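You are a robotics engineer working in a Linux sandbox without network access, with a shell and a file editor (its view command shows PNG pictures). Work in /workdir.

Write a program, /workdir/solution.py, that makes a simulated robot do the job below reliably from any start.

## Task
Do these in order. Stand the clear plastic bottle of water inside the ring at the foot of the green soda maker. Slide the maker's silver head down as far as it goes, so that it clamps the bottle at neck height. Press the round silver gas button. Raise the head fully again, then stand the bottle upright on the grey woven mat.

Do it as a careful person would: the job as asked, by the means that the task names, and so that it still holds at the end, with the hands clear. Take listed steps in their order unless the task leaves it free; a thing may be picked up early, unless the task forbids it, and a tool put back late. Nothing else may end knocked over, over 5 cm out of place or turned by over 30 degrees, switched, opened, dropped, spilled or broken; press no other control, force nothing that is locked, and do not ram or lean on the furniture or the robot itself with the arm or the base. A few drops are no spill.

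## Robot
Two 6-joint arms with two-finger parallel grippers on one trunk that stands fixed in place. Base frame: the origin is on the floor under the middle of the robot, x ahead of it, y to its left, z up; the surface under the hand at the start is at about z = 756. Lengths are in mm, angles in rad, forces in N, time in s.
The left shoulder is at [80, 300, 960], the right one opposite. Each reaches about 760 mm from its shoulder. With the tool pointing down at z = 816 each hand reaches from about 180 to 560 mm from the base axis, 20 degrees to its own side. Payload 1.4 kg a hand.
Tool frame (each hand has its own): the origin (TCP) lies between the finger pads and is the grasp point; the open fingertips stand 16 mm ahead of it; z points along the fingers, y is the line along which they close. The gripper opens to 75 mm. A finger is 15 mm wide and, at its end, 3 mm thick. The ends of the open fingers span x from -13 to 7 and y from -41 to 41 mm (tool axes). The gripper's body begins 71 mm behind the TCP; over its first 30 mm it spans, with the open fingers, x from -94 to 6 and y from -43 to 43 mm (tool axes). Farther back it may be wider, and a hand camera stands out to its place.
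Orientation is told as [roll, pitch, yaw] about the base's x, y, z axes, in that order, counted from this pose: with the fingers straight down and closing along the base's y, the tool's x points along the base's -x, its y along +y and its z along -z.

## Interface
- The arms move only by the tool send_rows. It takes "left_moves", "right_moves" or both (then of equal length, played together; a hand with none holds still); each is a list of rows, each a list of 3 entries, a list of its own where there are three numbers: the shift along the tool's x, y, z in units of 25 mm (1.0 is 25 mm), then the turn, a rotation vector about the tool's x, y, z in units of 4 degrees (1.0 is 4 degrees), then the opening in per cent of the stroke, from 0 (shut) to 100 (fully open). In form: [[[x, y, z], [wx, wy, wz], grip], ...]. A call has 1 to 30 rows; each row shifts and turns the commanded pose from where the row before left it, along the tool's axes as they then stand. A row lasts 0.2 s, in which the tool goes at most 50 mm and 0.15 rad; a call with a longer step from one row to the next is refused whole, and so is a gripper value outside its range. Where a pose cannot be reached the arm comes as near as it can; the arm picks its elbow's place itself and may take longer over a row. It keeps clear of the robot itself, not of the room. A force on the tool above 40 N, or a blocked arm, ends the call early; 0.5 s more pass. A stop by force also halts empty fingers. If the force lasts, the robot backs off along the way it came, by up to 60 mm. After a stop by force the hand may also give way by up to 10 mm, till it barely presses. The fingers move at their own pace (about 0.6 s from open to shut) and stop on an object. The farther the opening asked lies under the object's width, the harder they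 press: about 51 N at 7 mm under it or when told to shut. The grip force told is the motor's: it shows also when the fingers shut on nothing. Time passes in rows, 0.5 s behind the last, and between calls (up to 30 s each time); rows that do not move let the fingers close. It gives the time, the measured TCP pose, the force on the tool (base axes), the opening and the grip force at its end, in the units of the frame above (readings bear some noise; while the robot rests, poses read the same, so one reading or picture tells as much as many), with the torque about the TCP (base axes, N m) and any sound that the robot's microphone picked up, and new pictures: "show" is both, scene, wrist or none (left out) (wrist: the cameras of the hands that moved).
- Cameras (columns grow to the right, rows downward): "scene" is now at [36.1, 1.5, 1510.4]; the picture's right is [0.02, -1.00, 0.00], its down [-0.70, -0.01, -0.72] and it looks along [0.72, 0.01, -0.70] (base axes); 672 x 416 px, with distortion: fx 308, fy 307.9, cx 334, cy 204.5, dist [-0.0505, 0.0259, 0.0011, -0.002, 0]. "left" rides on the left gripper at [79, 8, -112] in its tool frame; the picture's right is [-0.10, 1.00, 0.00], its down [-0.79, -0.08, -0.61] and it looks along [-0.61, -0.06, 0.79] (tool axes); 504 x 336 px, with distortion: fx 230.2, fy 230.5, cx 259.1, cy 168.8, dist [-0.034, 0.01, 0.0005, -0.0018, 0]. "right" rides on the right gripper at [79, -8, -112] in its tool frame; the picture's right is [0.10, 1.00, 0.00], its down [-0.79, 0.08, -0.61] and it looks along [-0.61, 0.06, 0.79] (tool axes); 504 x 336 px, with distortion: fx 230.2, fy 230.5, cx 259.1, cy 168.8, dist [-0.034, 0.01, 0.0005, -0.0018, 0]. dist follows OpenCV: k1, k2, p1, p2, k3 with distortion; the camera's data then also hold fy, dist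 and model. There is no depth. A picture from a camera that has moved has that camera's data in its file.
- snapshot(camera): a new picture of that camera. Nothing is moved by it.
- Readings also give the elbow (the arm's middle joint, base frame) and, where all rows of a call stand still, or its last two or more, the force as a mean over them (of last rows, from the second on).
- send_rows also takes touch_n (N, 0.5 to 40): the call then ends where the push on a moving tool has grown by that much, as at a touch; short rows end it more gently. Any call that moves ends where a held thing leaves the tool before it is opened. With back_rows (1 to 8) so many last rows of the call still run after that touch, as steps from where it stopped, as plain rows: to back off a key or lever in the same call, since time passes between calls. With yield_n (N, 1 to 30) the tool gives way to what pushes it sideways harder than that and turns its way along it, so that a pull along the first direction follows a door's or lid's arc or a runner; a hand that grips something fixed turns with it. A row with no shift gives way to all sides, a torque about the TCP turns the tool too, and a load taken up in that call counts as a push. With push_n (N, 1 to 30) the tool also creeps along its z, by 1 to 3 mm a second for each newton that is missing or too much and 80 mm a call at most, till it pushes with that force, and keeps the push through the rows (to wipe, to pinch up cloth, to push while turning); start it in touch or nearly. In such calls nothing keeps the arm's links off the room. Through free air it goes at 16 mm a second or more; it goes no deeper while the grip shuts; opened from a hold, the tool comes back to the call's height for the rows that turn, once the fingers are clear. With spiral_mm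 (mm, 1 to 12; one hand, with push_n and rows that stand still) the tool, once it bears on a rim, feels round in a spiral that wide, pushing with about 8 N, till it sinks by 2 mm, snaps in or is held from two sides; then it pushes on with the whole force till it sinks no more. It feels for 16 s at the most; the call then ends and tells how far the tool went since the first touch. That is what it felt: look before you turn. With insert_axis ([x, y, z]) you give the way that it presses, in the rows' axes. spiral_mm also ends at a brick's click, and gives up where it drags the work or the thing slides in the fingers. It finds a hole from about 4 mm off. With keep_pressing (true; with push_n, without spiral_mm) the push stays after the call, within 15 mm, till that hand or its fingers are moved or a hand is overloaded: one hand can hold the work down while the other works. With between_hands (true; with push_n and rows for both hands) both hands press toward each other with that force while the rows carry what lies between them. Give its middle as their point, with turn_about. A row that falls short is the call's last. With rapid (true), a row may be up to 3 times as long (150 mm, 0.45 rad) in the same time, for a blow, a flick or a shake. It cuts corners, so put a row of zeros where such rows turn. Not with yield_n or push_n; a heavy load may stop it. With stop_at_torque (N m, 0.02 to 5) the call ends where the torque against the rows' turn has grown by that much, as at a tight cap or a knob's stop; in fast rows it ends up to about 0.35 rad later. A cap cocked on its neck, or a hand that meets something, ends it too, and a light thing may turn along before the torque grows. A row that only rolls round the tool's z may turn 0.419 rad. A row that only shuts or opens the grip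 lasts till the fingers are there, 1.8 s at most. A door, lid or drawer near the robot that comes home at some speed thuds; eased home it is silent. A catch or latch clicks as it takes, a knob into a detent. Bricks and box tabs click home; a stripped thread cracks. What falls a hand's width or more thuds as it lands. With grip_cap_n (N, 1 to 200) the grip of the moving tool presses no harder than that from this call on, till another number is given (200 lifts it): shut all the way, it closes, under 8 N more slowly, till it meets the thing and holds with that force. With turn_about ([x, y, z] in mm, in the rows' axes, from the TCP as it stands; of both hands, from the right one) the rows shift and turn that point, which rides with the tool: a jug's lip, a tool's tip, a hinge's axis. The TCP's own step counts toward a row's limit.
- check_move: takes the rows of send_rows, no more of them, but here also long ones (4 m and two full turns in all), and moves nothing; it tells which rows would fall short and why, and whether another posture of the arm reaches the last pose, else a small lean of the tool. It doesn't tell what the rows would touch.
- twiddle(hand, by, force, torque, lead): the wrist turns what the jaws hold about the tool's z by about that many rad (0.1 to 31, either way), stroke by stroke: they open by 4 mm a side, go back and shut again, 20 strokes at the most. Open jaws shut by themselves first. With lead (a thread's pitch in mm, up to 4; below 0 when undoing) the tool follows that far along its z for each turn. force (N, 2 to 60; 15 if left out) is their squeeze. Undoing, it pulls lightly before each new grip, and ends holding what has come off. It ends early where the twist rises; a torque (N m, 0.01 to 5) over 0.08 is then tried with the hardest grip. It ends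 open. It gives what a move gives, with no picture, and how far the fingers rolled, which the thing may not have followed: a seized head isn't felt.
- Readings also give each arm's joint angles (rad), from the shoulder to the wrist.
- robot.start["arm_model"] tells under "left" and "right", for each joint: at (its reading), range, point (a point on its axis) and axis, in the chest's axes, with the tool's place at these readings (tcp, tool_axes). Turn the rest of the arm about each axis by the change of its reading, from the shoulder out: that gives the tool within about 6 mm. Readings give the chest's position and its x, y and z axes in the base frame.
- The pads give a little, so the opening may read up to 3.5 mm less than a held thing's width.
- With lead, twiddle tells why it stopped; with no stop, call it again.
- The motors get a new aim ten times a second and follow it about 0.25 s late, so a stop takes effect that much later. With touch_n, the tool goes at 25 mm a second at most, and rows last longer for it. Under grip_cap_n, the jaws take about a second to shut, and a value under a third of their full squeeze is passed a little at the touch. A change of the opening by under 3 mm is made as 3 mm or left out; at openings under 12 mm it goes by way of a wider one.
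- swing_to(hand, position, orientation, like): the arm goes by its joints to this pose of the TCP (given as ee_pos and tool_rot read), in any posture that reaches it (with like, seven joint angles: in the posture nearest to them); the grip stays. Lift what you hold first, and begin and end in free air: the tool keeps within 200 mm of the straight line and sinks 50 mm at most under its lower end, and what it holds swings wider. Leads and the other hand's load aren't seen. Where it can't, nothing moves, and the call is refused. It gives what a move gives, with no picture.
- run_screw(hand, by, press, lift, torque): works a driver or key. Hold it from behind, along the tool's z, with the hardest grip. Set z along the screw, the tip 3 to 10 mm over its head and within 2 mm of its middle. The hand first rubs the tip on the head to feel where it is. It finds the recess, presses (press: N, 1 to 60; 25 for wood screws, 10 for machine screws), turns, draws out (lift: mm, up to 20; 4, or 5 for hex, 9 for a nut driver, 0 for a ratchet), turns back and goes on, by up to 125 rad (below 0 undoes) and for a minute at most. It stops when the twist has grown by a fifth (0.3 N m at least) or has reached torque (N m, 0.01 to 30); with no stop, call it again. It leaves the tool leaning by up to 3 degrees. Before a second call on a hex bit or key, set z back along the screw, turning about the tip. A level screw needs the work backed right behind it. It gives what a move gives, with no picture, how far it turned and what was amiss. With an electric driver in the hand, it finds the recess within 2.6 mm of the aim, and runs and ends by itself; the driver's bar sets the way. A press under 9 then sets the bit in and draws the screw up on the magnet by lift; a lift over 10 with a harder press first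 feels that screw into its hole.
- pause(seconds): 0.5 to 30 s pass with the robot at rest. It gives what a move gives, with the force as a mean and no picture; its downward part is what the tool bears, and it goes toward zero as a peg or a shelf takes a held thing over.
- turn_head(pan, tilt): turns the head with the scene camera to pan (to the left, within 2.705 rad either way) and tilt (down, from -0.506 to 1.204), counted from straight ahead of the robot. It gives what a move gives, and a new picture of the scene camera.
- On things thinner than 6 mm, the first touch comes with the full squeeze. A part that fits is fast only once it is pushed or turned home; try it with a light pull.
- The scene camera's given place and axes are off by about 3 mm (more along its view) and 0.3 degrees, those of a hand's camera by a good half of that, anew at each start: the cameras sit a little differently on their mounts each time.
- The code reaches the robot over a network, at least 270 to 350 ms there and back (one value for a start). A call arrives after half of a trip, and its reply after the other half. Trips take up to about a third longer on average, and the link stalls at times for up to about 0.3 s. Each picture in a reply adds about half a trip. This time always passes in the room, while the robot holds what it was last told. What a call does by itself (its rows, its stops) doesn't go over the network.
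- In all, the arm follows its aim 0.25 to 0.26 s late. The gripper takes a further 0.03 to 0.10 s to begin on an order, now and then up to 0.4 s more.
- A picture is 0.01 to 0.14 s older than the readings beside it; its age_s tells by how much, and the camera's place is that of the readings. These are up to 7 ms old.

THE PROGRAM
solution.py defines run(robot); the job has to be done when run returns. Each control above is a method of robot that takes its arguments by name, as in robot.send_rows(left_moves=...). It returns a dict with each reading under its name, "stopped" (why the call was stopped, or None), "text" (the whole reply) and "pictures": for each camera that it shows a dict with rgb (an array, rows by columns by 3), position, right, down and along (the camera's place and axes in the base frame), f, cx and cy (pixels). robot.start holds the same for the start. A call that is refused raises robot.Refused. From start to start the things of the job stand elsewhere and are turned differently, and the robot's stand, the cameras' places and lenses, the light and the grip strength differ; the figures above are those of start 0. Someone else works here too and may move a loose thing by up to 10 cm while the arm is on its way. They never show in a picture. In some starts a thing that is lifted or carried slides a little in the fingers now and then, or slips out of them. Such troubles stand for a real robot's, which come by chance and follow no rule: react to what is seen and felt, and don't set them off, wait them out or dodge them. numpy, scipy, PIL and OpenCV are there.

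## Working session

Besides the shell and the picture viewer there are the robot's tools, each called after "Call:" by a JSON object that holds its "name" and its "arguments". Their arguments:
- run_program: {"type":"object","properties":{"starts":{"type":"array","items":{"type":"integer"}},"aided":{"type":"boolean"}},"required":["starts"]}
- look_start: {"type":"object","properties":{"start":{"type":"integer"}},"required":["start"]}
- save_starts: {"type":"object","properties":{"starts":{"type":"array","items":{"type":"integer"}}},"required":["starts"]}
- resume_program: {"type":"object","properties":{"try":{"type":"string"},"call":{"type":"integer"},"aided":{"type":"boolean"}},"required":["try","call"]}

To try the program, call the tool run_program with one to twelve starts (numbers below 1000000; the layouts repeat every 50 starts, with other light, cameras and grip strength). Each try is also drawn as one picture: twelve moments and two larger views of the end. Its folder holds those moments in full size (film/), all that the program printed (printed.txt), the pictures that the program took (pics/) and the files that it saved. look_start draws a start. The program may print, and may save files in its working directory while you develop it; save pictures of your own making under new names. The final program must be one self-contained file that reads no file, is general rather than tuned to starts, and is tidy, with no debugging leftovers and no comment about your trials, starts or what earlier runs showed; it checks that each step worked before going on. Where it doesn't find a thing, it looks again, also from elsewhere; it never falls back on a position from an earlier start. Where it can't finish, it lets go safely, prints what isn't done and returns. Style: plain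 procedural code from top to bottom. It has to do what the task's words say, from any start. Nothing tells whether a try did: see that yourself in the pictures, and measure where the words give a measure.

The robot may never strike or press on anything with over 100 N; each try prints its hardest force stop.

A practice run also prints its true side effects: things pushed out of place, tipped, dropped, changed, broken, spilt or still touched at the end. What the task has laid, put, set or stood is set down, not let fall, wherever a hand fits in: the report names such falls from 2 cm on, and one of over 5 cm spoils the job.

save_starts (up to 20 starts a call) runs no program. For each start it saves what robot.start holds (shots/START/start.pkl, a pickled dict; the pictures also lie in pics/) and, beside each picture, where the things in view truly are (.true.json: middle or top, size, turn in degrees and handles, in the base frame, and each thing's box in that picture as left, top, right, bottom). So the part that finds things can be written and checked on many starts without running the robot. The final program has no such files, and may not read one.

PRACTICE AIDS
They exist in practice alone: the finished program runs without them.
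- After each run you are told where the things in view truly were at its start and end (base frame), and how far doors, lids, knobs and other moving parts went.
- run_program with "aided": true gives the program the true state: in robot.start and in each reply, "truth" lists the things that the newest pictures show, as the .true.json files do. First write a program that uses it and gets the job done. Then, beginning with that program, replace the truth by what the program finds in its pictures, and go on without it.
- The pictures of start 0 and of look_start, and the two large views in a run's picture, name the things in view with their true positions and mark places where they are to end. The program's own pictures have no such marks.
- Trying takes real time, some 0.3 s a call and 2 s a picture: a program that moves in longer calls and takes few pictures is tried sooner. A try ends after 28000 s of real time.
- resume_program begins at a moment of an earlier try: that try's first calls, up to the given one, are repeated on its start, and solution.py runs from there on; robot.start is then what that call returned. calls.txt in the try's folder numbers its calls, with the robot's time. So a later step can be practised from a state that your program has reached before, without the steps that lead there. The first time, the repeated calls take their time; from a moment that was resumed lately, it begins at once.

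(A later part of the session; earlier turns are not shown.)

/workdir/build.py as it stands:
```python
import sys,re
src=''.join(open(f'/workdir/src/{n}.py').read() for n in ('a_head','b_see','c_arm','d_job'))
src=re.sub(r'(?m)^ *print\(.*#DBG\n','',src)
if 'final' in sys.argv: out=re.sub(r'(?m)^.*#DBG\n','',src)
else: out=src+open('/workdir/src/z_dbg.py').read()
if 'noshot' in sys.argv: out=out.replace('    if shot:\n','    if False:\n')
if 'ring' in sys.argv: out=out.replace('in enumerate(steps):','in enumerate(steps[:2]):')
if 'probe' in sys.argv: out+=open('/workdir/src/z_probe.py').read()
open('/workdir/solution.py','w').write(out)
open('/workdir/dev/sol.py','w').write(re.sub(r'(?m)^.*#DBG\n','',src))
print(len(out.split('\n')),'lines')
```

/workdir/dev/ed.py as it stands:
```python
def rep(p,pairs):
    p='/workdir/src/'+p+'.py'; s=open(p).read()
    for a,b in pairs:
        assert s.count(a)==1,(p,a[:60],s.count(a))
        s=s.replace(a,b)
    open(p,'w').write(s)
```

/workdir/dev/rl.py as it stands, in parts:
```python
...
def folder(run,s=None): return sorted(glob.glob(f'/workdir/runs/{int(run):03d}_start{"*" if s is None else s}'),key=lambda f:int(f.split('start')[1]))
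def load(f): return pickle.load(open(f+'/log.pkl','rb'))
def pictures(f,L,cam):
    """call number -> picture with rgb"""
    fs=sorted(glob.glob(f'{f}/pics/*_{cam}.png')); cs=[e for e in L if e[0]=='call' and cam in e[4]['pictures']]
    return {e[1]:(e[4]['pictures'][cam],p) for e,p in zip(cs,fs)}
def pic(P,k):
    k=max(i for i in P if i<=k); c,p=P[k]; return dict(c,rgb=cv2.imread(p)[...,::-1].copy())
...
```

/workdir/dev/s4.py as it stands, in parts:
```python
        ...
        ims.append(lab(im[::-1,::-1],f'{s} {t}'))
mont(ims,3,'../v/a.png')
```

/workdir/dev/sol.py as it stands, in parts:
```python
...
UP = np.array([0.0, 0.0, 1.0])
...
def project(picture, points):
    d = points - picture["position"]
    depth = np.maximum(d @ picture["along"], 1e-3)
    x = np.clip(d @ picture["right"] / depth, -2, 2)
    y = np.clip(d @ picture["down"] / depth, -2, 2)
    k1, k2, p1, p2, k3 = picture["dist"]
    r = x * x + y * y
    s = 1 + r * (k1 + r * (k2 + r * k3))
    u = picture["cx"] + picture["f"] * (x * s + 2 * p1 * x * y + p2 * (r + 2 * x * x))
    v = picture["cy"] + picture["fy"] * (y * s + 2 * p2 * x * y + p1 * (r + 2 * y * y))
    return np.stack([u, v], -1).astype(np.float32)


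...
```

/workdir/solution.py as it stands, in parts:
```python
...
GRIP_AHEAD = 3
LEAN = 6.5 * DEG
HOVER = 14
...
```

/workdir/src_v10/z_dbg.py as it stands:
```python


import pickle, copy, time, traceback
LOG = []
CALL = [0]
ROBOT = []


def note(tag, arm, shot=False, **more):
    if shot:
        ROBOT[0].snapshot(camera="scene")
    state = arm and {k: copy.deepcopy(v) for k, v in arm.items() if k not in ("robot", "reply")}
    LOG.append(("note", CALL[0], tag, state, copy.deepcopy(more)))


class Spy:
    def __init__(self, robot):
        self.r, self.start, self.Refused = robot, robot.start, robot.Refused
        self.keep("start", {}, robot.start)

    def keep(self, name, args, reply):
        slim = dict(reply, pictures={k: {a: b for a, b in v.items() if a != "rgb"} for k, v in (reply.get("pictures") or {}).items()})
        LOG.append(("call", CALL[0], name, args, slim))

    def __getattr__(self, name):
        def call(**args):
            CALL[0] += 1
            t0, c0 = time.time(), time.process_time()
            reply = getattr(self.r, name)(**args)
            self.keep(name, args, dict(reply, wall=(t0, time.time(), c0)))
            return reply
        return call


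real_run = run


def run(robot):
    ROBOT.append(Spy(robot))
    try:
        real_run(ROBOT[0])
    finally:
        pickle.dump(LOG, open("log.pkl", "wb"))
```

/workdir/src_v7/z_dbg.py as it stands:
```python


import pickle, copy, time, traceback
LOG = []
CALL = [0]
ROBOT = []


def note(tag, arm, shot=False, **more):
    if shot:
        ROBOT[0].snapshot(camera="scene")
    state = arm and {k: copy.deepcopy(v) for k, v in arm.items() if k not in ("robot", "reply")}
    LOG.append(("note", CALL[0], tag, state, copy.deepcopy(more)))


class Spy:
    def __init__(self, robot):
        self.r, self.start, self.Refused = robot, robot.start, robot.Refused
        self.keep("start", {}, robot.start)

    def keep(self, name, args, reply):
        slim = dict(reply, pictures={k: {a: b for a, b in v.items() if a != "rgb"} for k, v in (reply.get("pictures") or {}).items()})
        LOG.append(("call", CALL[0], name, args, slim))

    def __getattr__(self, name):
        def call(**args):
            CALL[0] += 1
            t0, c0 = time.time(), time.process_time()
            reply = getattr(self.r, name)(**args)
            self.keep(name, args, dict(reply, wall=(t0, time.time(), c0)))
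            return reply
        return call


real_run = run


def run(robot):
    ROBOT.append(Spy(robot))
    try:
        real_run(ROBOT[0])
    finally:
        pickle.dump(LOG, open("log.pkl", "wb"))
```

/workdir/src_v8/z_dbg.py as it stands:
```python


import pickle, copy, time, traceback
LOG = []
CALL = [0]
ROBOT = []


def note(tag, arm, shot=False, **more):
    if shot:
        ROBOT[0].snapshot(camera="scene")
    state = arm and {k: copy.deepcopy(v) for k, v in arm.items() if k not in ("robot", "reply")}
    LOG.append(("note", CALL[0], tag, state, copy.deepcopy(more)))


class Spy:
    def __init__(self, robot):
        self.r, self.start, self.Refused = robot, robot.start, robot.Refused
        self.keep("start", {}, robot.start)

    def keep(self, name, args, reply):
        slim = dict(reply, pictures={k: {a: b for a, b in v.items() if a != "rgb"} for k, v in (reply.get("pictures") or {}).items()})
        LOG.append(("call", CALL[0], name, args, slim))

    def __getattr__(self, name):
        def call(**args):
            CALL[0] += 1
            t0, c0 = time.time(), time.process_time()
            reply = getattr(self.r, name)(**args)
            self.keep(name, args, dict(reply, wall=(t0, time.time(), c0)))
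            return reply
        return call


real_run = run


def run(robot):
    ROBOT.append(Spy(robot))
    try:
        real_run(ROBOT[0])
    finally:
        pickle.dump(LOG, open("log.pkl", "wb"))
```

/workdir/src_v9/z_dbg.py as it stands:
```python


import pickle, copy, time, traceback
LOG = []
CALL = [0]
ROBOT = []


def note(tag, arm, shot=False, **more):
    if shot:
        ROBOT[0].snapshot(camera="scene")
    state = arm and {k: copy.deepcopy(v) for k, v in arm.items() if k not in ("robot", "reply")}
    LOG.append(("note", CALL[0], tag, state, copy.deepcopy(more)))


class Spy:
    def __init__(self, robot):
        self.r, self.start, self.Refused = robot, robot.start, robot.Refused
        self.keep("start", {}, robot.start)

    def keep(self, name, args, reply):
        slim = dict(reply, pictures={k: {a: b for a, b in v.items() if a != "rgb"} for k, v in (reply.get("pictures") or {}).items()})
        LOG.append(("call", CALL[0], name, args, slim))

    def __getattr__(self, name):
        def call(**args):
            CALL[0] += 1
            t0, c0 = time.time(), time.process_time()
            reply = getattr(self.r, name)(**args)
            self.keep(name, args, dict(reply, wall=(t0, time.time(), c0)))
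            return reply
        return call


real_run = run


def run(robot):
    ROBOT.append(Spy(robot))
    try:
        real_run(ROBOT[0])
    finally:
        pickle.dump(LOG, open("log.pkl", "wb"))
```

Call:
{"name": "run_program", "arguments": {"starts": [370862,401118,90479,300103,360711,38,39,47,195,567,153,49], "aided": true}}

```text
start 370862: the program ran to its end; ended at 83 s after 47 calls; force stops 0; side effects: soda bottle is still touched; soda head is still touched; picture: runs/038_start370862/film.png
truly, at the start (base frame, mm): soda bottle middle [488.0, -217.0, 869.0], turned -88.0 degrees; soda maker bottle seat top [562.0, -70.0, 777.0], turned -90.0 degrees; soda maker head middle [575.0, -70.0, 1084.0], slid to 0.8 (shut 0.0, open 58.0); soda maker gas button middle [680.0, -70.0, 1151.0], slid to -0.0 (shut 0.0, open 3.0); woven table mat middle [555.0, 260.0, 758.0], its own corners [[715.0, 502.0, 758.0], [384.0, 488.0, 760.0], [401.0, 27.0, 758.0], [732.0, 41.0, 759.0]], 100% lying open; soda maker middle [615.0, -70.0, 952.0], turned -90.0 degrees
truly, at the end (base frame, mm): soda bottle middle [566.0, -73.0, 897.0], turned -71.0 degrees; soda maker bottle seat top [561.0, -65.0, 777.0], turned -92.0 degrees; soda maker head middle [574.0, -66.0, 1084.0], slid to 0.7 (shut 0.0, open 58.0); soda maker gas button middle [679.0, -69.0, 1151.0], slid to -0.0 (shut 0.0, open 3.0); woven table mat middle [555.0, 260.0, 758.0], its own corners [[715.0, 502.0, 758.0], [384.0, 488.0, 760.0], [401.0, 27.0, 758.0], [732.0, 41.0, 759.0]], 100% lying open; soda maker middle [614.0, -67.0, 952.0], turned -92.0 degrees
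truly, parts that move: soda maker head slides from 0 (shut) to 58 (open) mm: 0.8 at the start, 0.7 to 0.8 on the way, 0.7 at the end; soda maker gas button slides from 0 (shut) to 3 (open) mm: -0 at the start, -0 to -0 on the way, -0 at the end
hover right az 61 hd -0.0 lean 6.5 nudges 0 5 [787.0, 1022.0] [ 575.  -70. 1084.]
margin 7 (gone 10, moved 3, z 781)

start 401118: the program ran to its end; ended at 94 s after 53 calls; force stops 0; side effects: soda bottle is still touched; soda head is still touched; picture: runs/038_start401118/film.png
truly, at the start (base frame, mm): soda bottle middle [491.0, -302.0, 869.0], turned -129.0 degrees; soda maker bottle seat top [562.0, -70.0, 777.0], turned -90.0 degrees; soda maker head middle [575.0, -70.0, 1084.0], slid to 0.8 (shut 0.0, open 58.0); soda maker gas button middle [680.0, -70.0, 1151.0], slid to -0.0 (shut 0.0, open 3.0); woven table mat middle [555.0, 260.0, 758.0], its own corners [[715.0, 502.0, 758.0], [384.0, 488.0, 760.0], [401.0, 27.0, 758.0], [732.0, 41.0, 759.0]], 100% lying open; soda maker middle [615.0, -70.0, 952.0], turned -90.0 degrees
truly, at the end (base frame, mm): soda bottle middle [566.0, -68.0, 901.0], turned -96.0 degrees; soda maker bottle seat top [561.0, -64.0, 777.0], turned -92.0 degrees; soda maker head middle [574.0, -64.0, 1084.0], slid to 0.7 (shut 0.0, open 58.0); soda maker gas button middle [679.0, -68.0, 1151.0], slid to -0.0 (shut 0.0, open 3.0); woven table mat middle [555.0, 260.0, 758.0], its own corners [[715.0, 502.0, 758.0], [384.0, 488.0, 760.0], [401.0, 27.0, 758.0], [732.0, 41.0, 759.0]], 100% lying open; soda maker middle [614.0, -66.0, 952.0], turned -92.0 degrees
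truly, parts that move: soda maker head slides from 0 (shut) to 58 (open) mm: 0.8 at the start, 0.7 to 0.8 on the way, 0.7 at the end; soda maker gas button slides from 0 (shut) to 3 (open) mm: -0 at the start, -0 to -0 on the way, -0 at the end
hover right az 61 hd -2.0 lean 5.5 nudges 0 6 [789.0, 1023.0] [ 575.  -70. 1084.]
margin 9 (gone 14, moved 5, z 785)

start 90479: the program ran to its end; ended at 118 s after 68 calls; force stops 0; side effects: soda bottle is still touched; picture: runs/038_start90479/film.png
truly, at the start (base frame, mm): soda bottle middle [431.0, -144.0, 869.0], turned -60.0 degrees; soda maker bottle seat top [562.0, -120.0, 777.0], turned -90.0 degrees; soda maker head middle [575.0, -120.0, 1084.0], slid to 0.8 (shut 0.0, open 58.0); soda maker gas button middle [680.0, -120.0, 1151.0], slid to -0.0 (shut 0.0, open 3.0); woven table mat middle [555.0, 210.0, 758.0], its own corners [[715.0, 452.0, 758.0], [384.0, 438.0, 760.0], [401.0, -23.0, 758.0], [732.0, -9.0, 759.0]], 100% lying open; soda maker middle [615.0, -120.0, 952.0], turned -90.0 degrees
truly, at the end (base frame, mm): soda bottle middle [567.0, -129.0, 906.0], turned -131.0 degrees; soda maker bottle seat top [562.0, -120.0, 777.0], turned -90.0 degrees; soda maker head middle [575.0, -120.0, 1084.0], slid to 0.8 (shut 0.0, open 58.0); soda maker gas button middle [680.0, -120.0, 1151.0], slid to -0.0 (shut 0.0, open 3.0); woven table mat middle [555.0, 210.0, 758.0], its own corners [[715.0, 452.0, 758.0], [384.0, 438.0, 760.0], [401.0, -23.0, 758.0], [732.0, -9.0, 759.0]], 100% lying open; soda maker middle [615.0, -120.0, 952.0], turned -90.0 degrees
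truly, parts that move: soda maker head slides from 0 (shut) to 58 (open) mm: 0.8 at the start, 0.8 to 0.8 on the way, 0.8 at the end; soda maker gas button slides from 0 (shut) to 3 (open) mm: -0 at the start, -0 to -0 on the way, -0 at the end
hover left az -80 hd -3.9 lean 4.5 nudges 0 8 [786.0, 1024.0] [ 575. -120. 1084.]
margin 27 (gone 27, moved 0, z 786)

start 300103: the program ran to its end; ended at 84 s after 49 calls; force stops 0; side effects: soda bottle is still touched; soda head is still touched; picture: runs/038_start300103/film.png
truly, at the start (base frame, mm): soda bottle middle [501.0, -236.0, 869.0], turned -40.0 degrees; soda maker bottle seat top [562.0, -20.0, 777.0], turned -90.0 degrees; soda maker head middle [575.0, -20.0, 1084.0], slid to 0.8 (shut 0.0, open 58.0); soda maker gas button middle [680.0, -20.0, 1151.0], slid to -0.0 (shut 0.0, open 3.0); woven table mat middle [555.0, 310.0, 758.0], its own corners [[715.0, 552.0, 758.0], [384.0, 538.0, 760.0], [401.0, 77.0, 758.0], [732.0, 91.0, 759.0]], 100% lying open; soda maker middle [615.0, -20.0, 952.0], turned -90.0 degrees
truly, at the end (base frame, mm): soda bottle middle [565.0, -10.0, 902.0], turned -14.0 degrees; soda maker bottle seat top [561.0, -18.0, 777.0], turned -91.0 degrees; soda maker head middle [574.0, -18.0, 1084.0], slid to 0.7 (shut 0.0, open 58.0); soda maker gas button middle [679.0, -19.0, 1151.0], slid to -0.0 (shut 0.0, open 3.0); woven table mat middle [555.0, 310.0, 758.0], its own corners [[715.0, 552.0, 758.0], [384.0, 538.0, 760.0], [401.0, 77.0, 758.0], [732.0, 91.0, 759.0]], 100% lying open; soda maker middle [614.0, -18.0, 952.0], turned -91.0 degrees
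truly, parts that move: soda maker head slides from 0 (shut) to 58 (open) mm: 0.8 at the start, 0.7 to 0.8 on the way, 0.7 at the end; soda maker gas button slides from 0 (shut) to 3 (open) mm: -0 at the start, -0 to -0 on the way, -0 at the end
hover right az 70 hd -0.1 lean 6.4 nudges 0 4 [791.0, 1022.0] [ 575.  -20. 1084.]
margin 19 (gone 21, moved 2, z 787)

start 360711: the program ran to its end; ended at 90 s after 55 calls; force stops 0; side effects: soda bottle is still touched; soda head is still touched; picture: runs/038_start360711/film.png
truly, at the start (base frame, mm): soda bottle middle [528.0, -300.0, 869.0], turned 173.0 degrees; soda maker bottle seat top [562.0, -120.0, 777.0], turned -90.0 degrees; soda maker head middle [575.0, -120.0, 1084.0], slid to 0.8 (shut 0.0, open 58.0); soda maker gas button middle [680.0, -120.0, 1151.0], slid to -0.0 (shut 0.0, open 3.0); woven table mat middle [555.0, 210.0, 758.0], its own corners [[715.0, 452.0, 758.0], [384.0, 438.0, 760.0], [401.0, -23.0, 758.0], [732.0, -9.0, 759.0]], 100% lying open
truly, at the end (base frame, mm): soda bottle middle [569.0, -106.0, 903.0], turned -171.0 degrees; soda maker bottle seat top [562.0, -116.0, 777.0], turned -91.0 degrees; soda maker head middle [575.0, -116.0, 1084.0], slid to 0.7 (shut 0.0, open 58.0); soda maker gas button middle [680.0, -119.0, 1151.0], slid to -0.0 (shut 0.0, open 3.0); woven table mat middle [555.0, 210.0, 758.0], its own corners [[715.0, 452.0, 758.0], [384.0, 438.0, 760.0], [401.0, -23.0, 758.0], [732.0, -9.0, 759.0]], 100% lying open; soda maker middle [615.0, -117.0, 952.0], turned -91.0 degrees
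truly, parts that move: soda maker head slides from 0 (shut) to 58 (open) mm: 0.8 at the start, 0.7 to 0.8 on the way, 0.7 at the end; soda maker gas button slides from 0 (shut) to 3 (open) mm: -0 at the start, -0 to -0 on the way, -0 at the end
hover right az 51 hd -0.1 lean 6.4 nudges 0 4 [788.0, 1021.0] [ 575. -120. 1084.]
margin 22 (gone 25, moved 3, z 787)

start 38: the program ran to its end; ended at 95 s after 57 calls; force stops 0; side effects: soda bottle is still touched; soda head is still touched; picture: runs/038_start38/film.png
truly, at the start (base frame, mm): soda bottle middle [442.0, -316.0, 869.0], turned -37.0 degrees; soda maker bottle seat top [562.0, -70.0, 777.0], turned -90.0 degrees; soda maker head middle [575.0, -70.0, 1084.0], slid to 0.8 (shut 0.0, open 58.0); soda maker gas button middle [680.0, -70.0, 1151.0], slid to -0.0 (shut 0.0, open 3.0); woven table mat middle [555.0, 260.0, 758.0], its own corners [[715.0, 502.0, 758.0], [384.0, 488.0, 760.0], [401.0, 27.0, 758.0], [732.0, 41.0, 759.0]], 100% lying open
truly, at the end (base frame, mm): soda bottle middle [567.0, -55.0, 901.0], turned -6.0 degrees; soda maker bottle seat top [561.0, -64.0, 777.0], turned -92.0 degrees; soda maker head middle [574.0, -64.0, 1084.0], slid to 0.7 (shut 0.0, open 58.0); soda maker gas button middle [679.0, -68.0, 1151.0], slid to -0.0 (shut 0.0, open 3.0); woven table mat middle [555.0, 260.0, 758.0], its own corners [[715.0, 502.0, 758.0], [384.0, 488.0, 760.0], [401.0, 27.0, 758.0], [732.0, 41.0, 759.0]], 100% lying open; soda maker middle [614.0, -66.0, 952.0], turned -92.0 degrees
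truly, parts that move: soda maker head slides from 0 (shut) to 58 (open) mm: 0.8 at the start, 0.7 to 0.8 on the way, 0.7 at the end; soda maker gas button slides from 0 (shut) to 3 (open) mm: -0 at the start, -0 to -0 on the way, -0 at the end
hover right az 61 hd 1.7 lean 7.4 nudges 0 6 [791.0, 1024.0] [ 575.  -70. 1084.]
margin 20 (gone 25, moved 5, z 785)

start 39: the program ran to its end; ended at 141 s after 78 calls; force stops 0; side effects: soda bottle is still touched; soda head is still touched; picture: runs/038_start39/film.png
truly, at the start (base frame, mm): soda bottle middle [430.0, -170.0, 869.0], turned -78.0 degrees; soda maker bottle seat top [562.0, -120.0, 777.0], turned -90.0 degrees; soda maker head middle [575.0, -120.0, 1084.0], slid to 0.8 (shut 0.0, open 58.0); soda maker gas button middle [680.0, -120.0, 1151.0], slid to -0.0 (shut 0.0, open 3.0); woven table mat middle [555.0, 210.0, 758.0], its own corners [[715.0, 452.0, 758.0], [384.0, 438.0, 760.0], [401.0, -23.0, 758.0], [732.0, -9.0, 759.0]], 100% lying open; soda maker middle [615.0, -120.0, 952.0], turned -90.0 degrees
truly, at the end (base frame, mm): soda bottle middle [572.0, -113.0, 904.0], turned -72.0 degrees; soda maker bottle seat top [562.0, -118.0, 777.0], turned -91.0 degrees; soda maker head middle [575.0, -118.0, 1084.0], slid to 0.7 (shut 0.0, open 58.0); soda maker gas button middle [680.0, -120.0, 1151.0], slid to -0.0 (shut 0.0, open 3.0); woven table mat middle [555.0, 210.0, 758.0], its own corners [[715.0, 452.0, 758.0], [384.0, 438.0, 760.0], [401.0, -23.0, 758.0], [732.0, -9.0, 759.0]], 100% lying open; soda maker middle [615.0, -119.0, 952.0], turned -91.0 degrees
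truly, parts that move: soda maker head slides from 0 (shut) to 58 (open) mm: 0.8 at the start, 0.7 to 0.8 on the way, 0.7 at the end; soda maker gas button slides from 0 (shut) to 3 (open) mm: -0 at the start, -0 to -0 on the way, -0 at the end
Trouble, trying to stand the bottle in the ring: stopped in row 7 (right hand): the held thing left the tool; the commanded pose is now the measured one
hover right az 55 hd -2.0 lean 5.5 nudges 0 5 [788.0, 1022.0] [ 575. -120. 1084.]
margin 20 (gone 22, moved 2, z 788)

start 47: the program ran to its end; ended at 91 s after 54 calls; force stops 0; side effects: soda bottle is still touched; soda head is still touched; picture: runs/038_start47/film.png
truly, at the start (base frame, mm): soda bottle middle [434.0, -193.0, 869.0], turned 175.0 degrees; soda maker bottle seat top [562.0, -70.0, 777.0], turned -90.0 degrees; soda maker head middle [575.0, -70.0, 1084.0], slid to 0.8 (shut 0.0, open 58.0); soda maker gas button middle [680.0, -70.0, 1151.0], slid to -0.0 (shut 0.0, open 3.0); woven table mat middle [555.0, 260.0, 758.0], its own corners [[715.0, 502.0, 758.0], [384.0, 488.0, 760.0], [401.0, 27.0, 758.0], [732.0, 41.0, 759.0]], 100% lying open; soda maker middle [615.0, -70.0, 952.0], turned -90.0 degrees
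truly, at the end (base frame, mm): soda bottle middle [571.0, -62.0, 903.0], turned -164.0 degrees; soda maker bottle seat top [561.0, -65.0, 777.0], turned -92.0 degrees; soda maker head middle [574.0, -66.0, 1084.0], slid to 0.7 (shut 0.0, open 58.0); soda maker gas button middle [679.0, -69.0, 1151.0], slid to -0.0 (shut 0.0, open 3.0); woven table mat middle [555.0, 260.0, 758.0], its own corners [[715.0, 502.0, 758.0], [384.0, 488.0, 760.0], [401.0, 27.0, 758.0], [732.0, 41.0, 759.0]], 100% lying open; soda maker middle [614.0, -67.0, 952.0], turned -92.0 degrees
truly, parts that move: soda maker head slides from 0 (shut) to 58 (open) mm: 0.8 at the start, 0.7 to 0.8 on the way, 0.7 at the end; soda maker gas button slides from 0 (shut) to 3 (open) mm: -0 at the start, -0 to -0 on the way, -0 at the end
hover right az 66 hd -0.1 lean 6.4 nudges 0 5 [789.0, 1023.0] [ 575.  -70. 1084.]
margin 16 (gone 20, moved 3, z 786)

start 195: the program ran to its end; ended at 98 s after 59 calls; force stops 0; side effects: soda bottle is still touched; soda head is still touched; picture: runs/038_start195/film.png
truly, at the start (base frame, mm): soda bottle middle [382.0, -351.0, 869.0], turned 87.0 degrees; soda maker bottle seat top [512.0, -120.0, 777.0], turned -90.0 degrees; soda maker head middle [525.0, -120.0, 1084.0], slid to 0.8 (shut 0.0, open 58.0); soda maker gas button middle [630.0, -120.0, 1151.0], slid to -0.0 (shut 0.0, open 3.0); woven table mat middle [505.0, 210.0, 758.0], its own corners [[665.0, 452.0, 758.0], [334.0, 438.0, 760.0], [351.0, -23.0, 758.0], [682.0, -9.0, 759.0]], 100% lying open; soda maker middle [565.0, -120.0, 952.0], turned -90.0 degrees
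truly, at the end (base frame, mm): soda bottle middle [523.0, -113.0, 898.0], turned 108.0 degrees; soda maker bottle seat top [511.0, -116.0, 777.0], turned -92.0 degrees; soda maker head middle [524.0, -116.0, 1084.0], slid to 0.7 (shut 0.0, open 58.0); soda maker gas button middle [629.0, -119.0, 1151.0], slid to -0.0 (shut 0.0, open 3.0); woven table mat middle [505.0, 210.0, 758.0], its own corners [[665.0, 452.0, 758.0], [334.0, 438.0, 760.0], [351.0, -23.0, 758.0], [682.0, -9.0, 759.0]], 100% lying open; soda maker middle [564.0, -117.0, 952.0], turned -92.0 degrees
truly, parts that move: soda maker head slides from 0 (shut) to 58 (open) mm: 0.8 at the start, 0.7 to 0.8 on the way, 0.7 at the end; soda maker gas button slides from 0 (shut) to 3 (open) mm: -0 at the start, -0 to -0 on the way, -0 at the end
hover right az 51 hd 10.0 lean 11.5 nudges 0 7 [780.0, 1017.0] [ 525. -120. 1084.]
margin 20 (gone 23, moved 2, z 780)

start 567: the program ran to its end; ended at 108 s after 58 calls; force stops 0; side effects: soda bottle is still touched; soda head is still touched; picture: runs/038_start567/film.png
truly, at the start (base frame, mm): soda bottle middle [448.0, 69.0, 869.0], turned -93.0 degrees; soda maker bottle seat top [412.0, 313.0, 777.0], turned -45.0 degrees; soda maker head middle [421.0, 322.0, 1084.0], slid to 0.8 (shut 0.0, open 58.0); soda maker gas button middle [495.0, 396.0, 1151.0], slid to -0.0 (shut 0.0, open 3.0); woven table mat middle [174.0, 541.0, 758.0], its own corners [[116.0, 825.0, 758.0], [-109.0, 581.0, 760.0], [229.0, 267.0, 758.0], [453.0, 511.0, 759.0]], 100% lying open; soda maker middle [449.0, 350.0, 952.0], turned -45.0 degrees
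truly, at the end (base frame, mm): soda bottle middle [419.0, 315.0, 898.0], turned -115.0 degrees; soda maker bottle seat top [414.0, 308.0, 777.0], turned -43.0 degrees; soda maker head middle [423.0, 317.0, 1084.0], slid to 0.7 (shut 0.0, open 58.0); soda maker gas button middle [495.0, 394.0, 1151.0], slid to -0.0 (shut 0.0, open 3.0); woven table mat middle [174.0, 541.0, 758.0], its own corners [[116.0, 825.0, 758.0], [-109.0, 581.0, 760.0], [229.0, 267.0, 758.0], [453.0, 511.0, 759.0]], 100% lying open; soda maker middle [451.0, 347.0, 952.0], turned -43.0 degrees
truly, parts that move: soda maker head slides from 0 (shut) to 58 (open) mm: 0.8 at the start, 0.7 to 0.8 on the way, 0.7 at the end; soda maker gas button slides from 0 (shut) to 3 (open) mm: -0 at the start, -0 to -0 on the way, -0 at the end
hover left az -15 hd -1.8 lean 5.6 nudges 0 8 [783.0, 1020.0] [ 421.  322. 1084.]
margin 19 (gone 22, moved 3, z 780)

start 153: the program ran to its end; ended at 92 s after 53 calls; force stops 0; side effects: soda bottle is still touched; soda head is still touched; picture: runs/038_start153/film.png
truly, at the start (base frame, mm): soda bottle middle [501.0, -236.0, 869.0], turned -40.0 degrees; soda maker bottle seat top [562.0, -20.0, 777.0], turned -90.0 degrees; soda maker head middle [575.0, -20.0, 1084.0], slid to 0.8 (shut 0.0, open 58.0); soda maker gas button middle [680.0, -20.0, 1151.0], slid to -0.0 (shut 0.0, open 3.0); woven table mat middle [555.0, 310.0, 758.0], its own corners [[715.0, 552.0, 758.0], [384.0, 538.0, 760.0], [401.0, 77.0, 758.0], [732.0, 91.0, 759.0]], 100% lying open; soda maker middle [615.0, -20.0, 952.0], turned -90.0 degrees
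truly, at the end (base frame, mm): soda bottle middle [564.0, -4.0, 902.0], turned -13.0 degrees; soda maker bottle seat top [561.0, -14.0, 777.0], turned -92.0 degrees; soda maker head middle [574.0, -15.0, 1084.0], slid to 0.7 (shut 0.0, open 58.0); soda maker gas button middle [679.0, -18.0, 1151.0], slid to -0.0 (shut 0.0, open 3.0); woven table mat middle [555.0, 310.0, 758.0], its own corners [[715.0, 552.0, 758.0], [384.0, 538.0, 760.0], [401.0, 77.0, 758.0], [732.0, 91.0, 759.0]], 100% lying open; soda maker middle [614.0, -16.0, 952.0], turned -92.0 degrees
truly, parts that move: soda maker head slides from 0 (shut) to 58 (open) mm: 0.8 at the start, 0.7 to 0.8 on the way, 0.7 at the end; soda maker gas button slides from 0 (shut) to 3 (open) mm: -0 at the start, -0 to -0 on the way, -0 at the end
hover right az 70 hd -0.1 lean 6.4 nudges 0 5 [791.0, 1022.0] [ 575.  -20. 1084.]
margin 21 (gone 25, moved 4, z 787)

start 49: the program ran to its end; ended at 93 s after 55 calls; force stops 0; side effects: soda bottle is still touched; soda head is still touched; picture: runs/038_start49/film.png
truly, at the start (base frame, mm): soda bottle middle [482.0, -274.0, 869.0], turned -24.0 degrees; soda maker bottle seat top [512.0, -120.0, 777.0], turned -90.0 degrees; soda maker head middle [525.0, -120.0, 1084.0], slid to 0.8 (shut 0.0, open 58.0); soda maker gas button middle [630.0, -120.0, 1151.0], slid to -0.0 (shut 0.0, open 3.0); woven table mat middle [505.0, 210.0, 758.0], its own corners [[665.0, 452.0, 758.0], [334.0, 438.0, 760.0], [351.0, -23.0, 758.0], [682.0, -9.0, 759.0]], 100% lying open; soda maker middle [565.0, -120.0, 952.0], turned -90.0 degrees
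truly, at the end (base frame, mm): soda bottle middle [523.0, -110.0, 902.0], turned -19.0 degrees; soda maker bottle seat top [512.0, -120.0, 777.0], turned -90.0 degrees; soda maker head middle [525.0, -120.0, 1084.0], slid to 0.7 (shut 0.0, open 58.0); soda maker gas button middle [630.0, -120.0, 1151.0], slid to -0.0 (shut 0.0, open 3.0); woven table mat middle [505.0, 210.0, 758.0], its own corners [[665.0, 452.0, 758.0], [334.0, 438.0, 760.0], [351.0, -23.0, 758.0], [682.0, -9.0, 759.0]], 100% lying open; soda maker middle [565.0, -120.0, 952.0], turned -90.0 degrees
truly, parts that move: soda maker head slides from 0 (shut) to 58 (open) mm: 0.8 at the start, 0.7 to 0.8 on the way, 0.7 at the end; soda maker gas button slides from 0 (shut) to 3 (open) mm: -0 at the start, -0 to -0 on the way, -0 at the end
hover right az 45 hd -0.1 lean 6.4 nudges 0 5 [786.0, 1019.0] [ 525. -120. 1084.]
margin 25 (gone 25, moved 0, z 785)
```

```bash
cd /workdir/dev; python - <<'E'
from rl import *
out=[]
for s in (401118,370862,38,47):
    f=folder(38,s)[0]; L=load(f); P=pictures(f,L,'scene'); p=pic(P,9999)
    # warp into a common virtual view
    c=np.array([575,-90,1030.]); d=c-p['position']; d/=np.linalg.norm(d); r=np.cross(d,UP); r/=np.linalg.norm(r); dn=np.cross(d,r)
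    u,v=np.meshgrid(np.linspace(-90,150,720),np.linspace(-110,110,660)); pts=c+u[...,None]*r+v[...,None]*dn
    im=cv2.remap(p['rgb'],sol.project(p,pts),None,cv2.INTER_CUBIC); im=(255*(im/255.)**0.7).astype(np.uint8)
    cv2.putText(im,str(s),(10,30),0,1,(255,255,0),2); out.append(im)
cv2.imwrite('../v/a.png',np.vstack([np.hstack(out[:2]),np.hstack(out[2:])])[...,::-1])
E
cd ..; for s in 401118 370862 38 47; do python dev/rl.py 38 $s sight,hold,taken | cut -c1-200; done
```

```text
14 29s sight R [ 464. -160. 1130.] sh [-9.  1.  5.] tn [ 4.2  1.4 -2.6] score=0.41 bscore=0 ok=True
19 39s sight R [ 440. -345.  963.] sh [-4. -0.  2.] tn [ 3.  1. -1.] score=0.36 bscore=0.34 ok=True
22 43s sight R [ 471. -317.  966.] sh [-6. -2.  2.] tn [ 3.4  0.6 -1. ] score=0.35 bscore=0.39 ok=True
24 48s taken R [ 492. -303.  965.] |TRUE b-s [ -71. -232.] tilt 0 z 757.0
26 51s hold R [ 491. -303.  980.] slid=[1.7 1.4 3.4] turned=[-0.1  0.6  0. ] score=0.40 |TRUE b-s [ -72. -231.] tilt 0 z 771.0
30 60s hold R [ 495. -191. 1000.] slid=[-1.9 -3.7 -2.6] turned=[ 0.5 -0.4  0. ] score=0.34 |TRUE b-s [ -71. -121.] tilt 2 z 787.0
14 28s sight R [ 467. -163. 1117.] sh [-5. -2. -5.] tn [ 0.4  3.5 -1.5] score=0.44 bscore=0 ok=True
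19 38s sight R [ 445. -275.  959.] sh [  0.  -6. -12.] tn [ 1.8  1.9 -0.2] score=0.35 bscore=0.39 ok=True
22 42s sight R [ 472. -237.  967.] sh [ -1.  -8. -14.] tn [ 1.6  2.4 -0.6] score=0.31 bscore=0.38 ok=True
24 47s taken R [ 490. -221.  968.] |TRUE b-s [ -74. -147.] tilt 0 z 757.0
27 52s hold R [ 488. -220.  983.] slid=[1.4 1.7 4.3] turned=[-0.9  2.6  0. ] score=0.26 |TRUE b-s [ -75. -148.] tilt 1 z 770.0
31 60s hold R [ 496. -196. 1002.] slid=[0.9 1.7 4.3] turned=[-0.6  2.   0. ] score=0.30 |TRUE b-s [ -66. -126.] tilt 1 z 790.0
14 28s sight R [ 484. -168. 1120.] sh [ 8. -1. -6.] tn [ 1.4  3.1 -1.9] score=0.49 bscore=0 ok=True
19 38s sight R [ 388. -362.  969.] sh [14. -3. -3.] tn [ 3.3  2.  -0.3] score=0.35 bscore=0.42 ok=True
22 42s sight R [ 424. -336.  966.] sh [12. -3. -6.] tn [ 2.9  2.  -0.6] score=0.35 bscore=0.43 ok=True
24 46s taken R [ 445. -324.  969.] |TRUE b-s [-120. -246.] tilt 0 z 757.0
28 53s hold R [ 446. -325.  987.] slid=[ 2.4 -0.8  2. ] turned=[ 0.2 -0.7  0. ] score=0.34 |TRUE b-s [-118. -246.] tilt 1 z 773.0
32 62s hold R [ 498. -197. 1001.] slid=[ 1.7 -0.6  0.2] turned=[ 3.2 -0.1  0. ] score=0.34 |TRUE b-s [ -73. -122.] tilt 2 z 786.0
14 28s sight R [ 471. -175. 1130.] sh [-3. -7.  5.] tn [2.9 2.3 0.8] score=0.45 bscore=0 ok=True
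19 37s sight R [ 384. -245.  962.] sh [-3. -3.  1.] tn [2.5 0.9 1.3] score=0.32 bscore=0.35 ok=True
22 41s sight R [ 418. -218.  965.] sh [-5. -6. -0.] tn [2.3 0.7 1.2] score=0.37 bscore=0.41 ok=True
24 46s taken R [ 437. -198.  967.] |TRUE b-s [-128. -123.] tilt 0 z 757.0
26 49s hold R [ 435. -199.  984.] slid=[3.1 1.2 3. ] turned=[ 0.7 -1.9  0. ] score=0.35 |TRUE b-s [-129. -123.] tilt 1 z 772.0
30 57s hold R [ 506. -203. 1002.] slid=[-0.9 -3.9 -3. ] turned=[-0.7  0.   0. ] score=0.31 |TRUE b-s [ -62. -130.] tilt 2 z 789.0
```

View /workdir/v/a.png

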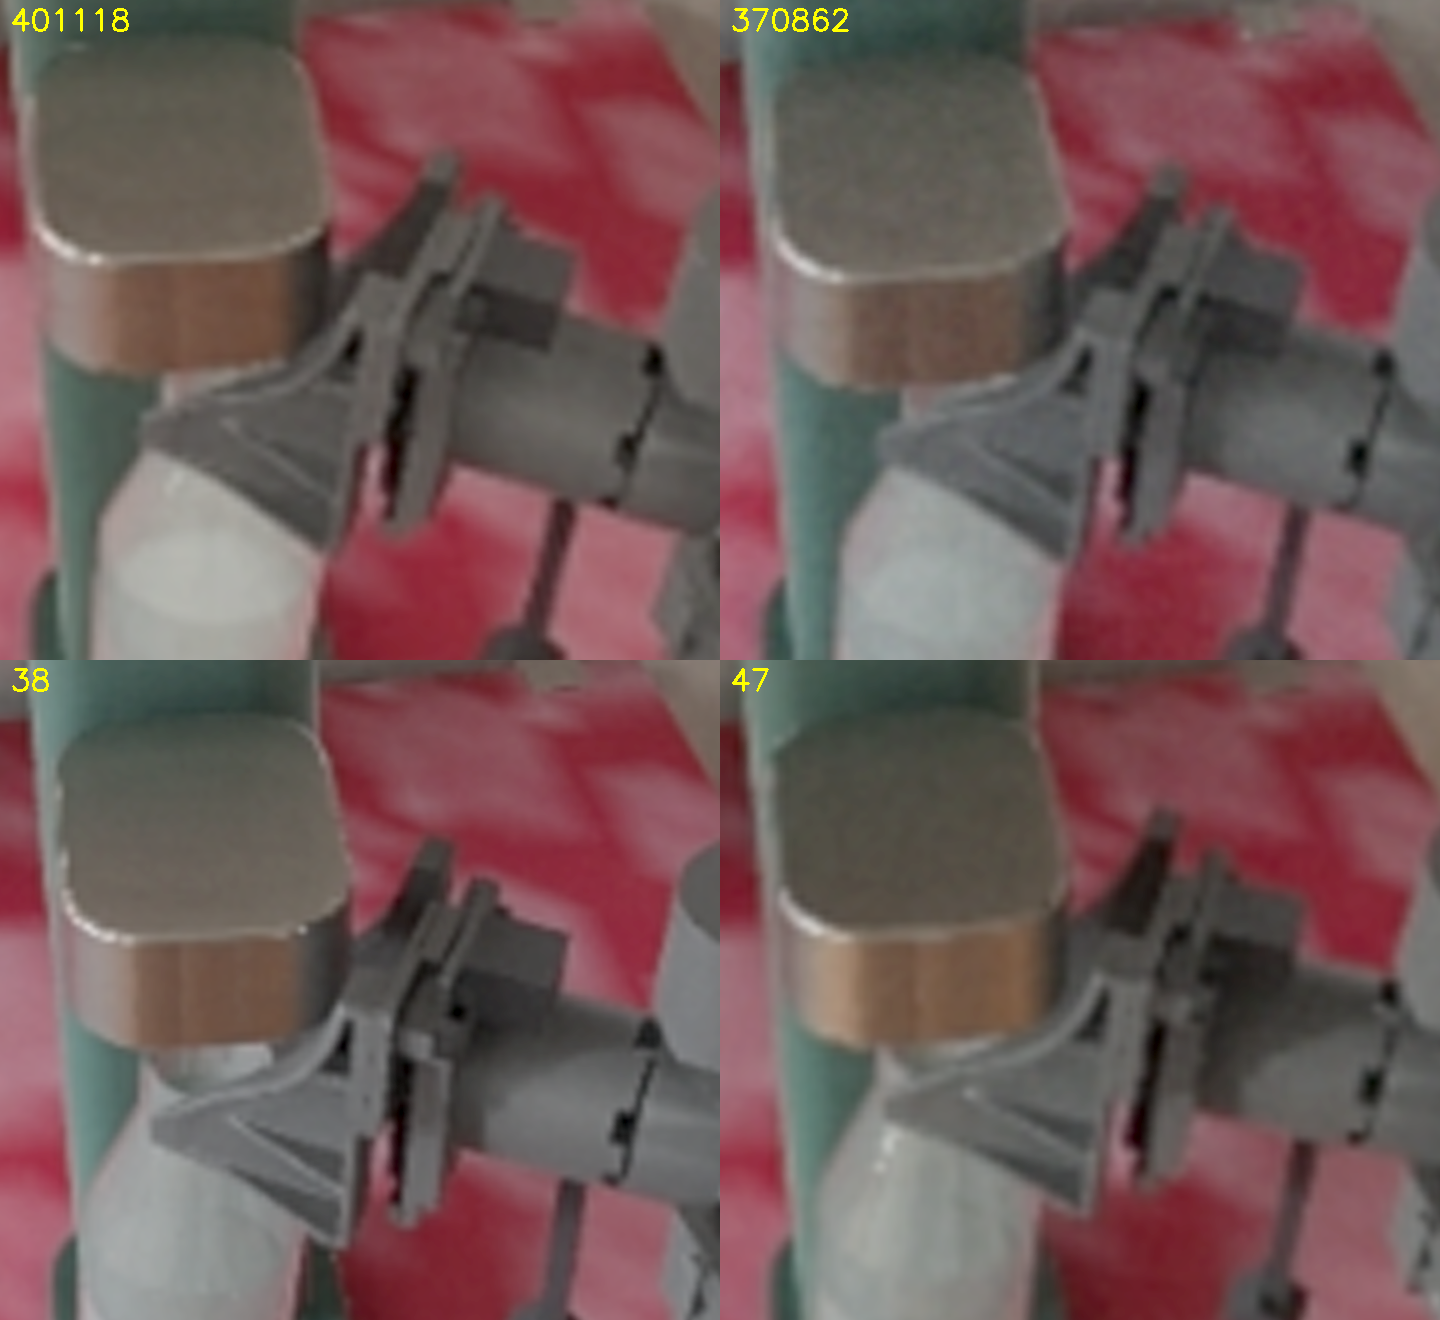

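```bash
cd /workdir/dev; cat > e3.py <<'E'
from ed import rep
rep('d_job',[
("lean=LEAN + dip / 2, nudges=0","lean=LEAN + dip / 3, nudges=0"),
("def plan_entering(arm, maker, dip=0.0):","def plan_entering(arm, maker, dip=-LEAN):"),
("neck, dip / 2 - LEAN, 110,","neck, dip, 110,"),
("""plan_entering(arm, maker, arm["hold"]["dip"])[1]""","""plan_entering(arm, maker, arm["hold"]["dip"] - arm["hold"]["lean"])[1]"""),
])
E
python e3.py; cd ..; python build.py ring noshot; sed -i 's/^LEAN = 6.5 \* DEG/LEAN = 2.5 * DEG/' solution.py; grep -n "^LEAN" solution.py
```

```text
1311 lines
38:LEAN = 2.5 * DEG
```

Call:
{"name": "run_program", "arguments": {"starts": [370862,401118,47,39]}}

```text
start 370862: the program ran to its end; ended at 97 s after 53 calls; force stops 0; side effects: none; picture: runs/039_start370862/film.png
truly, at the start (base frame, mm): soda bottle middle [488.0, -217.0, 869.0], turned -88.0 degrees; soda maker bottle seat top [562.0, -70.0, 777.0], turned -90.0 degrees; soda maker head middle [575.0, -70.0, 1084.0], slid to 0.8 (shut 0.0, open 58.0); soda maker gas button middle [680.0, -70.0, 1151.0], slid to -0.0 (shut 0.0, open 3.0); woven table mat middle [555.0, 260.0, 758.0], its own corners [[715.0, 502.0, 758.0], [384.0, 488.0, 760.0], [401.0, 27.0, 758.0], [732.0, 41.0, 759.0]], 100% lying open; soda maker middle [615.0, -70.0, 952.0], turned -90.0 degrees
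truly, at the end (base frame, mm): soda bottle middle [566.0, -64.0, 889.0], turned -66.0 degrees; soda maker bottle seat top [561.0, -64.0, 777.0], turned -92.0 degrees; soda maker head middle [574.0, -64.0, 1084.0], slid to 0.7 (shut 0.0, open 58.0); soda maker gas button middle [679.0, -68.0, 1151.0], slid to -0.0 (shut 0.0, open 3.0); woven table mat middle [555.0, 260.0, 758.0], its own corners [[715.0, 502.0, 758.0], [384.0, 488.0, 760.0], [401.0, 27.0, 758.0], [732.0, 41.0, 759.0]], 100% lying open; soda maker middle [614.0, -66.0, 952.0], turned -92.0 degrees
truly, parts that move: soda maker head slides from 0 (shut) to 58 (open) mm: 0.8 at the start, 0.7 to 0.8 on the way, 0.7 at the end; soda maker gas button slides from 0 (shut) to 3 (open) mm: -0 at the start, -0 to -0 on the way, -0 at the end
Done: the water is fizzed and the bottle stands on the mat.

start 401118: the program ran to its end; ended at 135 s after 74 calls; force stops 0; side effects: none; picture: runs/039_start401118/film.png
truly, at the start (base frame, mm): soda bottle middle [491.0, -302.0, 869.0], turned -129.0 degrees; soda maker bottle seat top [562.0, -70.0, 777.0], turned -90.0 degrees; soda maker head middle [575.0, -70.0, 1084.0], slid to 0.8 (shut 0.0, open 58.0); soda maker gas button middle [680.0, -70.0, 1151.0], slid to -0.0 (shut 0.0, open 3.0); woven table mat middle [555.0, 260.0, 758.0], its own corners [[715.0, 502.0, 758.0], [384.0, 488.0, 760.0], [401.0, 27.0, 758.0], [732.0, 41.0, 759.0]], 100% lying open; soda maker middle [615.0, -70.0, 952.0], turned -90.0 degrees
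truly, at the end (base frame, mm): soda bottle middle [563.0, -55.0, 889.0], turned -99.0 degrees; soda maker bottle seat top [561.0, -55.0, 777.0], turned -95.0 degrees; soda maker head middle [574.0, -56.0, 1084.0], slid to 0.5 (shut 0.0, open 58.0); soda maker gas button middle [678.0, -65.0, 1151.0], slid to -0.0 (shut 0.0, open 3.0); woven table mat middle [555.0, 260.0, 758.0], its own corners [[715.0, 502.0, 758.0], [384.0, 488.0, 760.0], [401.0, 27.0, 758.0], [732.0, 41.0, 759.0]], 100% lying open; soda maker middle [614.0, -59.0, 952.0], turned -95.0 degrees
truly, parts that move: soda maker head slides from 0 (shut) to 58 (open) mm: 0.8 at the start, 0.4 to 0.8 on the way, 0.5 at the end; soda maker gas button slides from 0 (shut) to 3 (open) mm: -0 at the start, -0 to -0 on the way, -0 at the end
Done: the water is fizzed and the bottle stands on the mat.

start 47: the program ran to its end; ended at 92 s after 52 calls; force stops 0; side effects: none; picture: runs/039_start47/film.png
truly, at the start (base frame, mm): soda bottle middle [434.0, -193.0, 869.0], turned 175.0 degrees; soda maker bottle seat top [562.0, -70.0, 777.0], turned -90.0 degrees; soda maker head middle [575.0, -70.0, 1084.0], slid to 0.8 (shut 0.0, open 58.0); soda maker gas button middle [680.0, -70.0, 1151.0], slid to -0.0 (shut 0.0, open 3.0); woven table mat middle [555.0, 260.0, 758.0], its own corners [[715.0, 502.0, 758.0], [384.0, 488.0, 760.0], [401.0, 27.0, 758.0], [732.0, 41.0, 759.0]], 100% lying open; soda maker middle [615.0, -70.0, 952.0], turned -90.0 degrees
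truly, at the end (base frame, mm): soda bottle middle [562.0, -68.0, 889.0], turned -165.0 degrees; soda maker bottle seat top [562.0, -70.0, 777.0], turned -90.0 degrees; soda maker head middle [575.0, -70.0, 1084.0], slid to 0.7 (shut 0.0, open 58.0); soda maker gas button middle [680.0, -70.0, 1151.0], slid to -0.0 (shut 0.0, open 3.0); woven table mat middle [555.0, 260.0, 758.0], its own corners [[715.0, 502.0, 758.0], [384.0, 488.0, 760.0], [401.0, 27.0, 758.0], [732.0, 41.0, 759.0]], 100% lying open; soda maker middle [615.0, -70.0, 952.0], turned -90.0 degrees
truly, parts that move: soda maker head slides from 0 (shut) to 58 (open) mm: 0.8 at the start, 0.7 to 0.8 on the way, 0.7 at the end; soda maker gas button slides from 0 (shut) to 3 (open) mm: -0 at the start, -0 to -0 on the way, -0 at the end
Done: the water is fizzed and the bottle stands on the mat.

start 39: the program ran to its end; ended at 103 s after 56 calls; force stops 0; side effects: none; picture: runs/039_start39/film.png
truly, at the start (base frame, mm): soda bottle middle [430.0, -170.0, 869.0], turned -78.0 degrees; soda maker bottle seat top [562.0, -120.0, 777.0], turned -90.0 degrees; soda maker head middle [575.0, -120.0, 1084.0], slid to 0.8 (shut 0.0, open 58.0); soda maker gas button middle [680.0, -120.0, 1151.0], slid to -0.0 (shut 0.0, open 3.0); woven table mat middle [555.0, 210.0, 758.0], its own corners [[715.0, 452.0, 758.0], [384.0, 438.0, 760.0], [401.0, -23.0, 758.0], [732.0, -9.0, 759.0]], 100% lying open; soda maker middle [615.0, -120.0, 952.0], turned -90.0 degrees
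truly, at the end (base frame, mm): soda bottle middle [564.0, -111.0, 889.0], turned -63.0 degrees; soda maker bottle seat top [561.0, -112.0, 777.0], turned -93.0 degrees; soda maker head middle [574.0, -113.0, 1084.0], slid to 0.7 (shut 0.0, open 58.0); soda maker gas button middle [679.0, -118.0, 1151.0], slid to -0.0 (shut 0.0, open 3.0); woven table mat middle [555.0, 210.0, 758.0], its own corners [[715.0, 452.0, 758.0], [384.0, 438.0, 760.0], [401.0, -23.0, 758.0], [732.0, -9.0, 759.0]], 100% lying open; soda maker middle [614.0, -115.0, 952.0], turned -93.0 degrees
truly, parts that move: soda maker head slides from 0 (shut) to 58 (open) mm: 0.8 at the start, 0.7 to 0.8 on the way, 0.7 at the end; soda maker gas button slides from 0 (shut) to 3 (open) mm: -0 at the start, -0 to -0 on the way, -0 at the end
Done: the water is fizzed and the bottle stands on the mat.
```

```bash
cd /workdir; python build.py noshot; grep -n "^LEAN" solution.py
```

```text
1311 lines
38:LEAN = 6.5 * DEG
```

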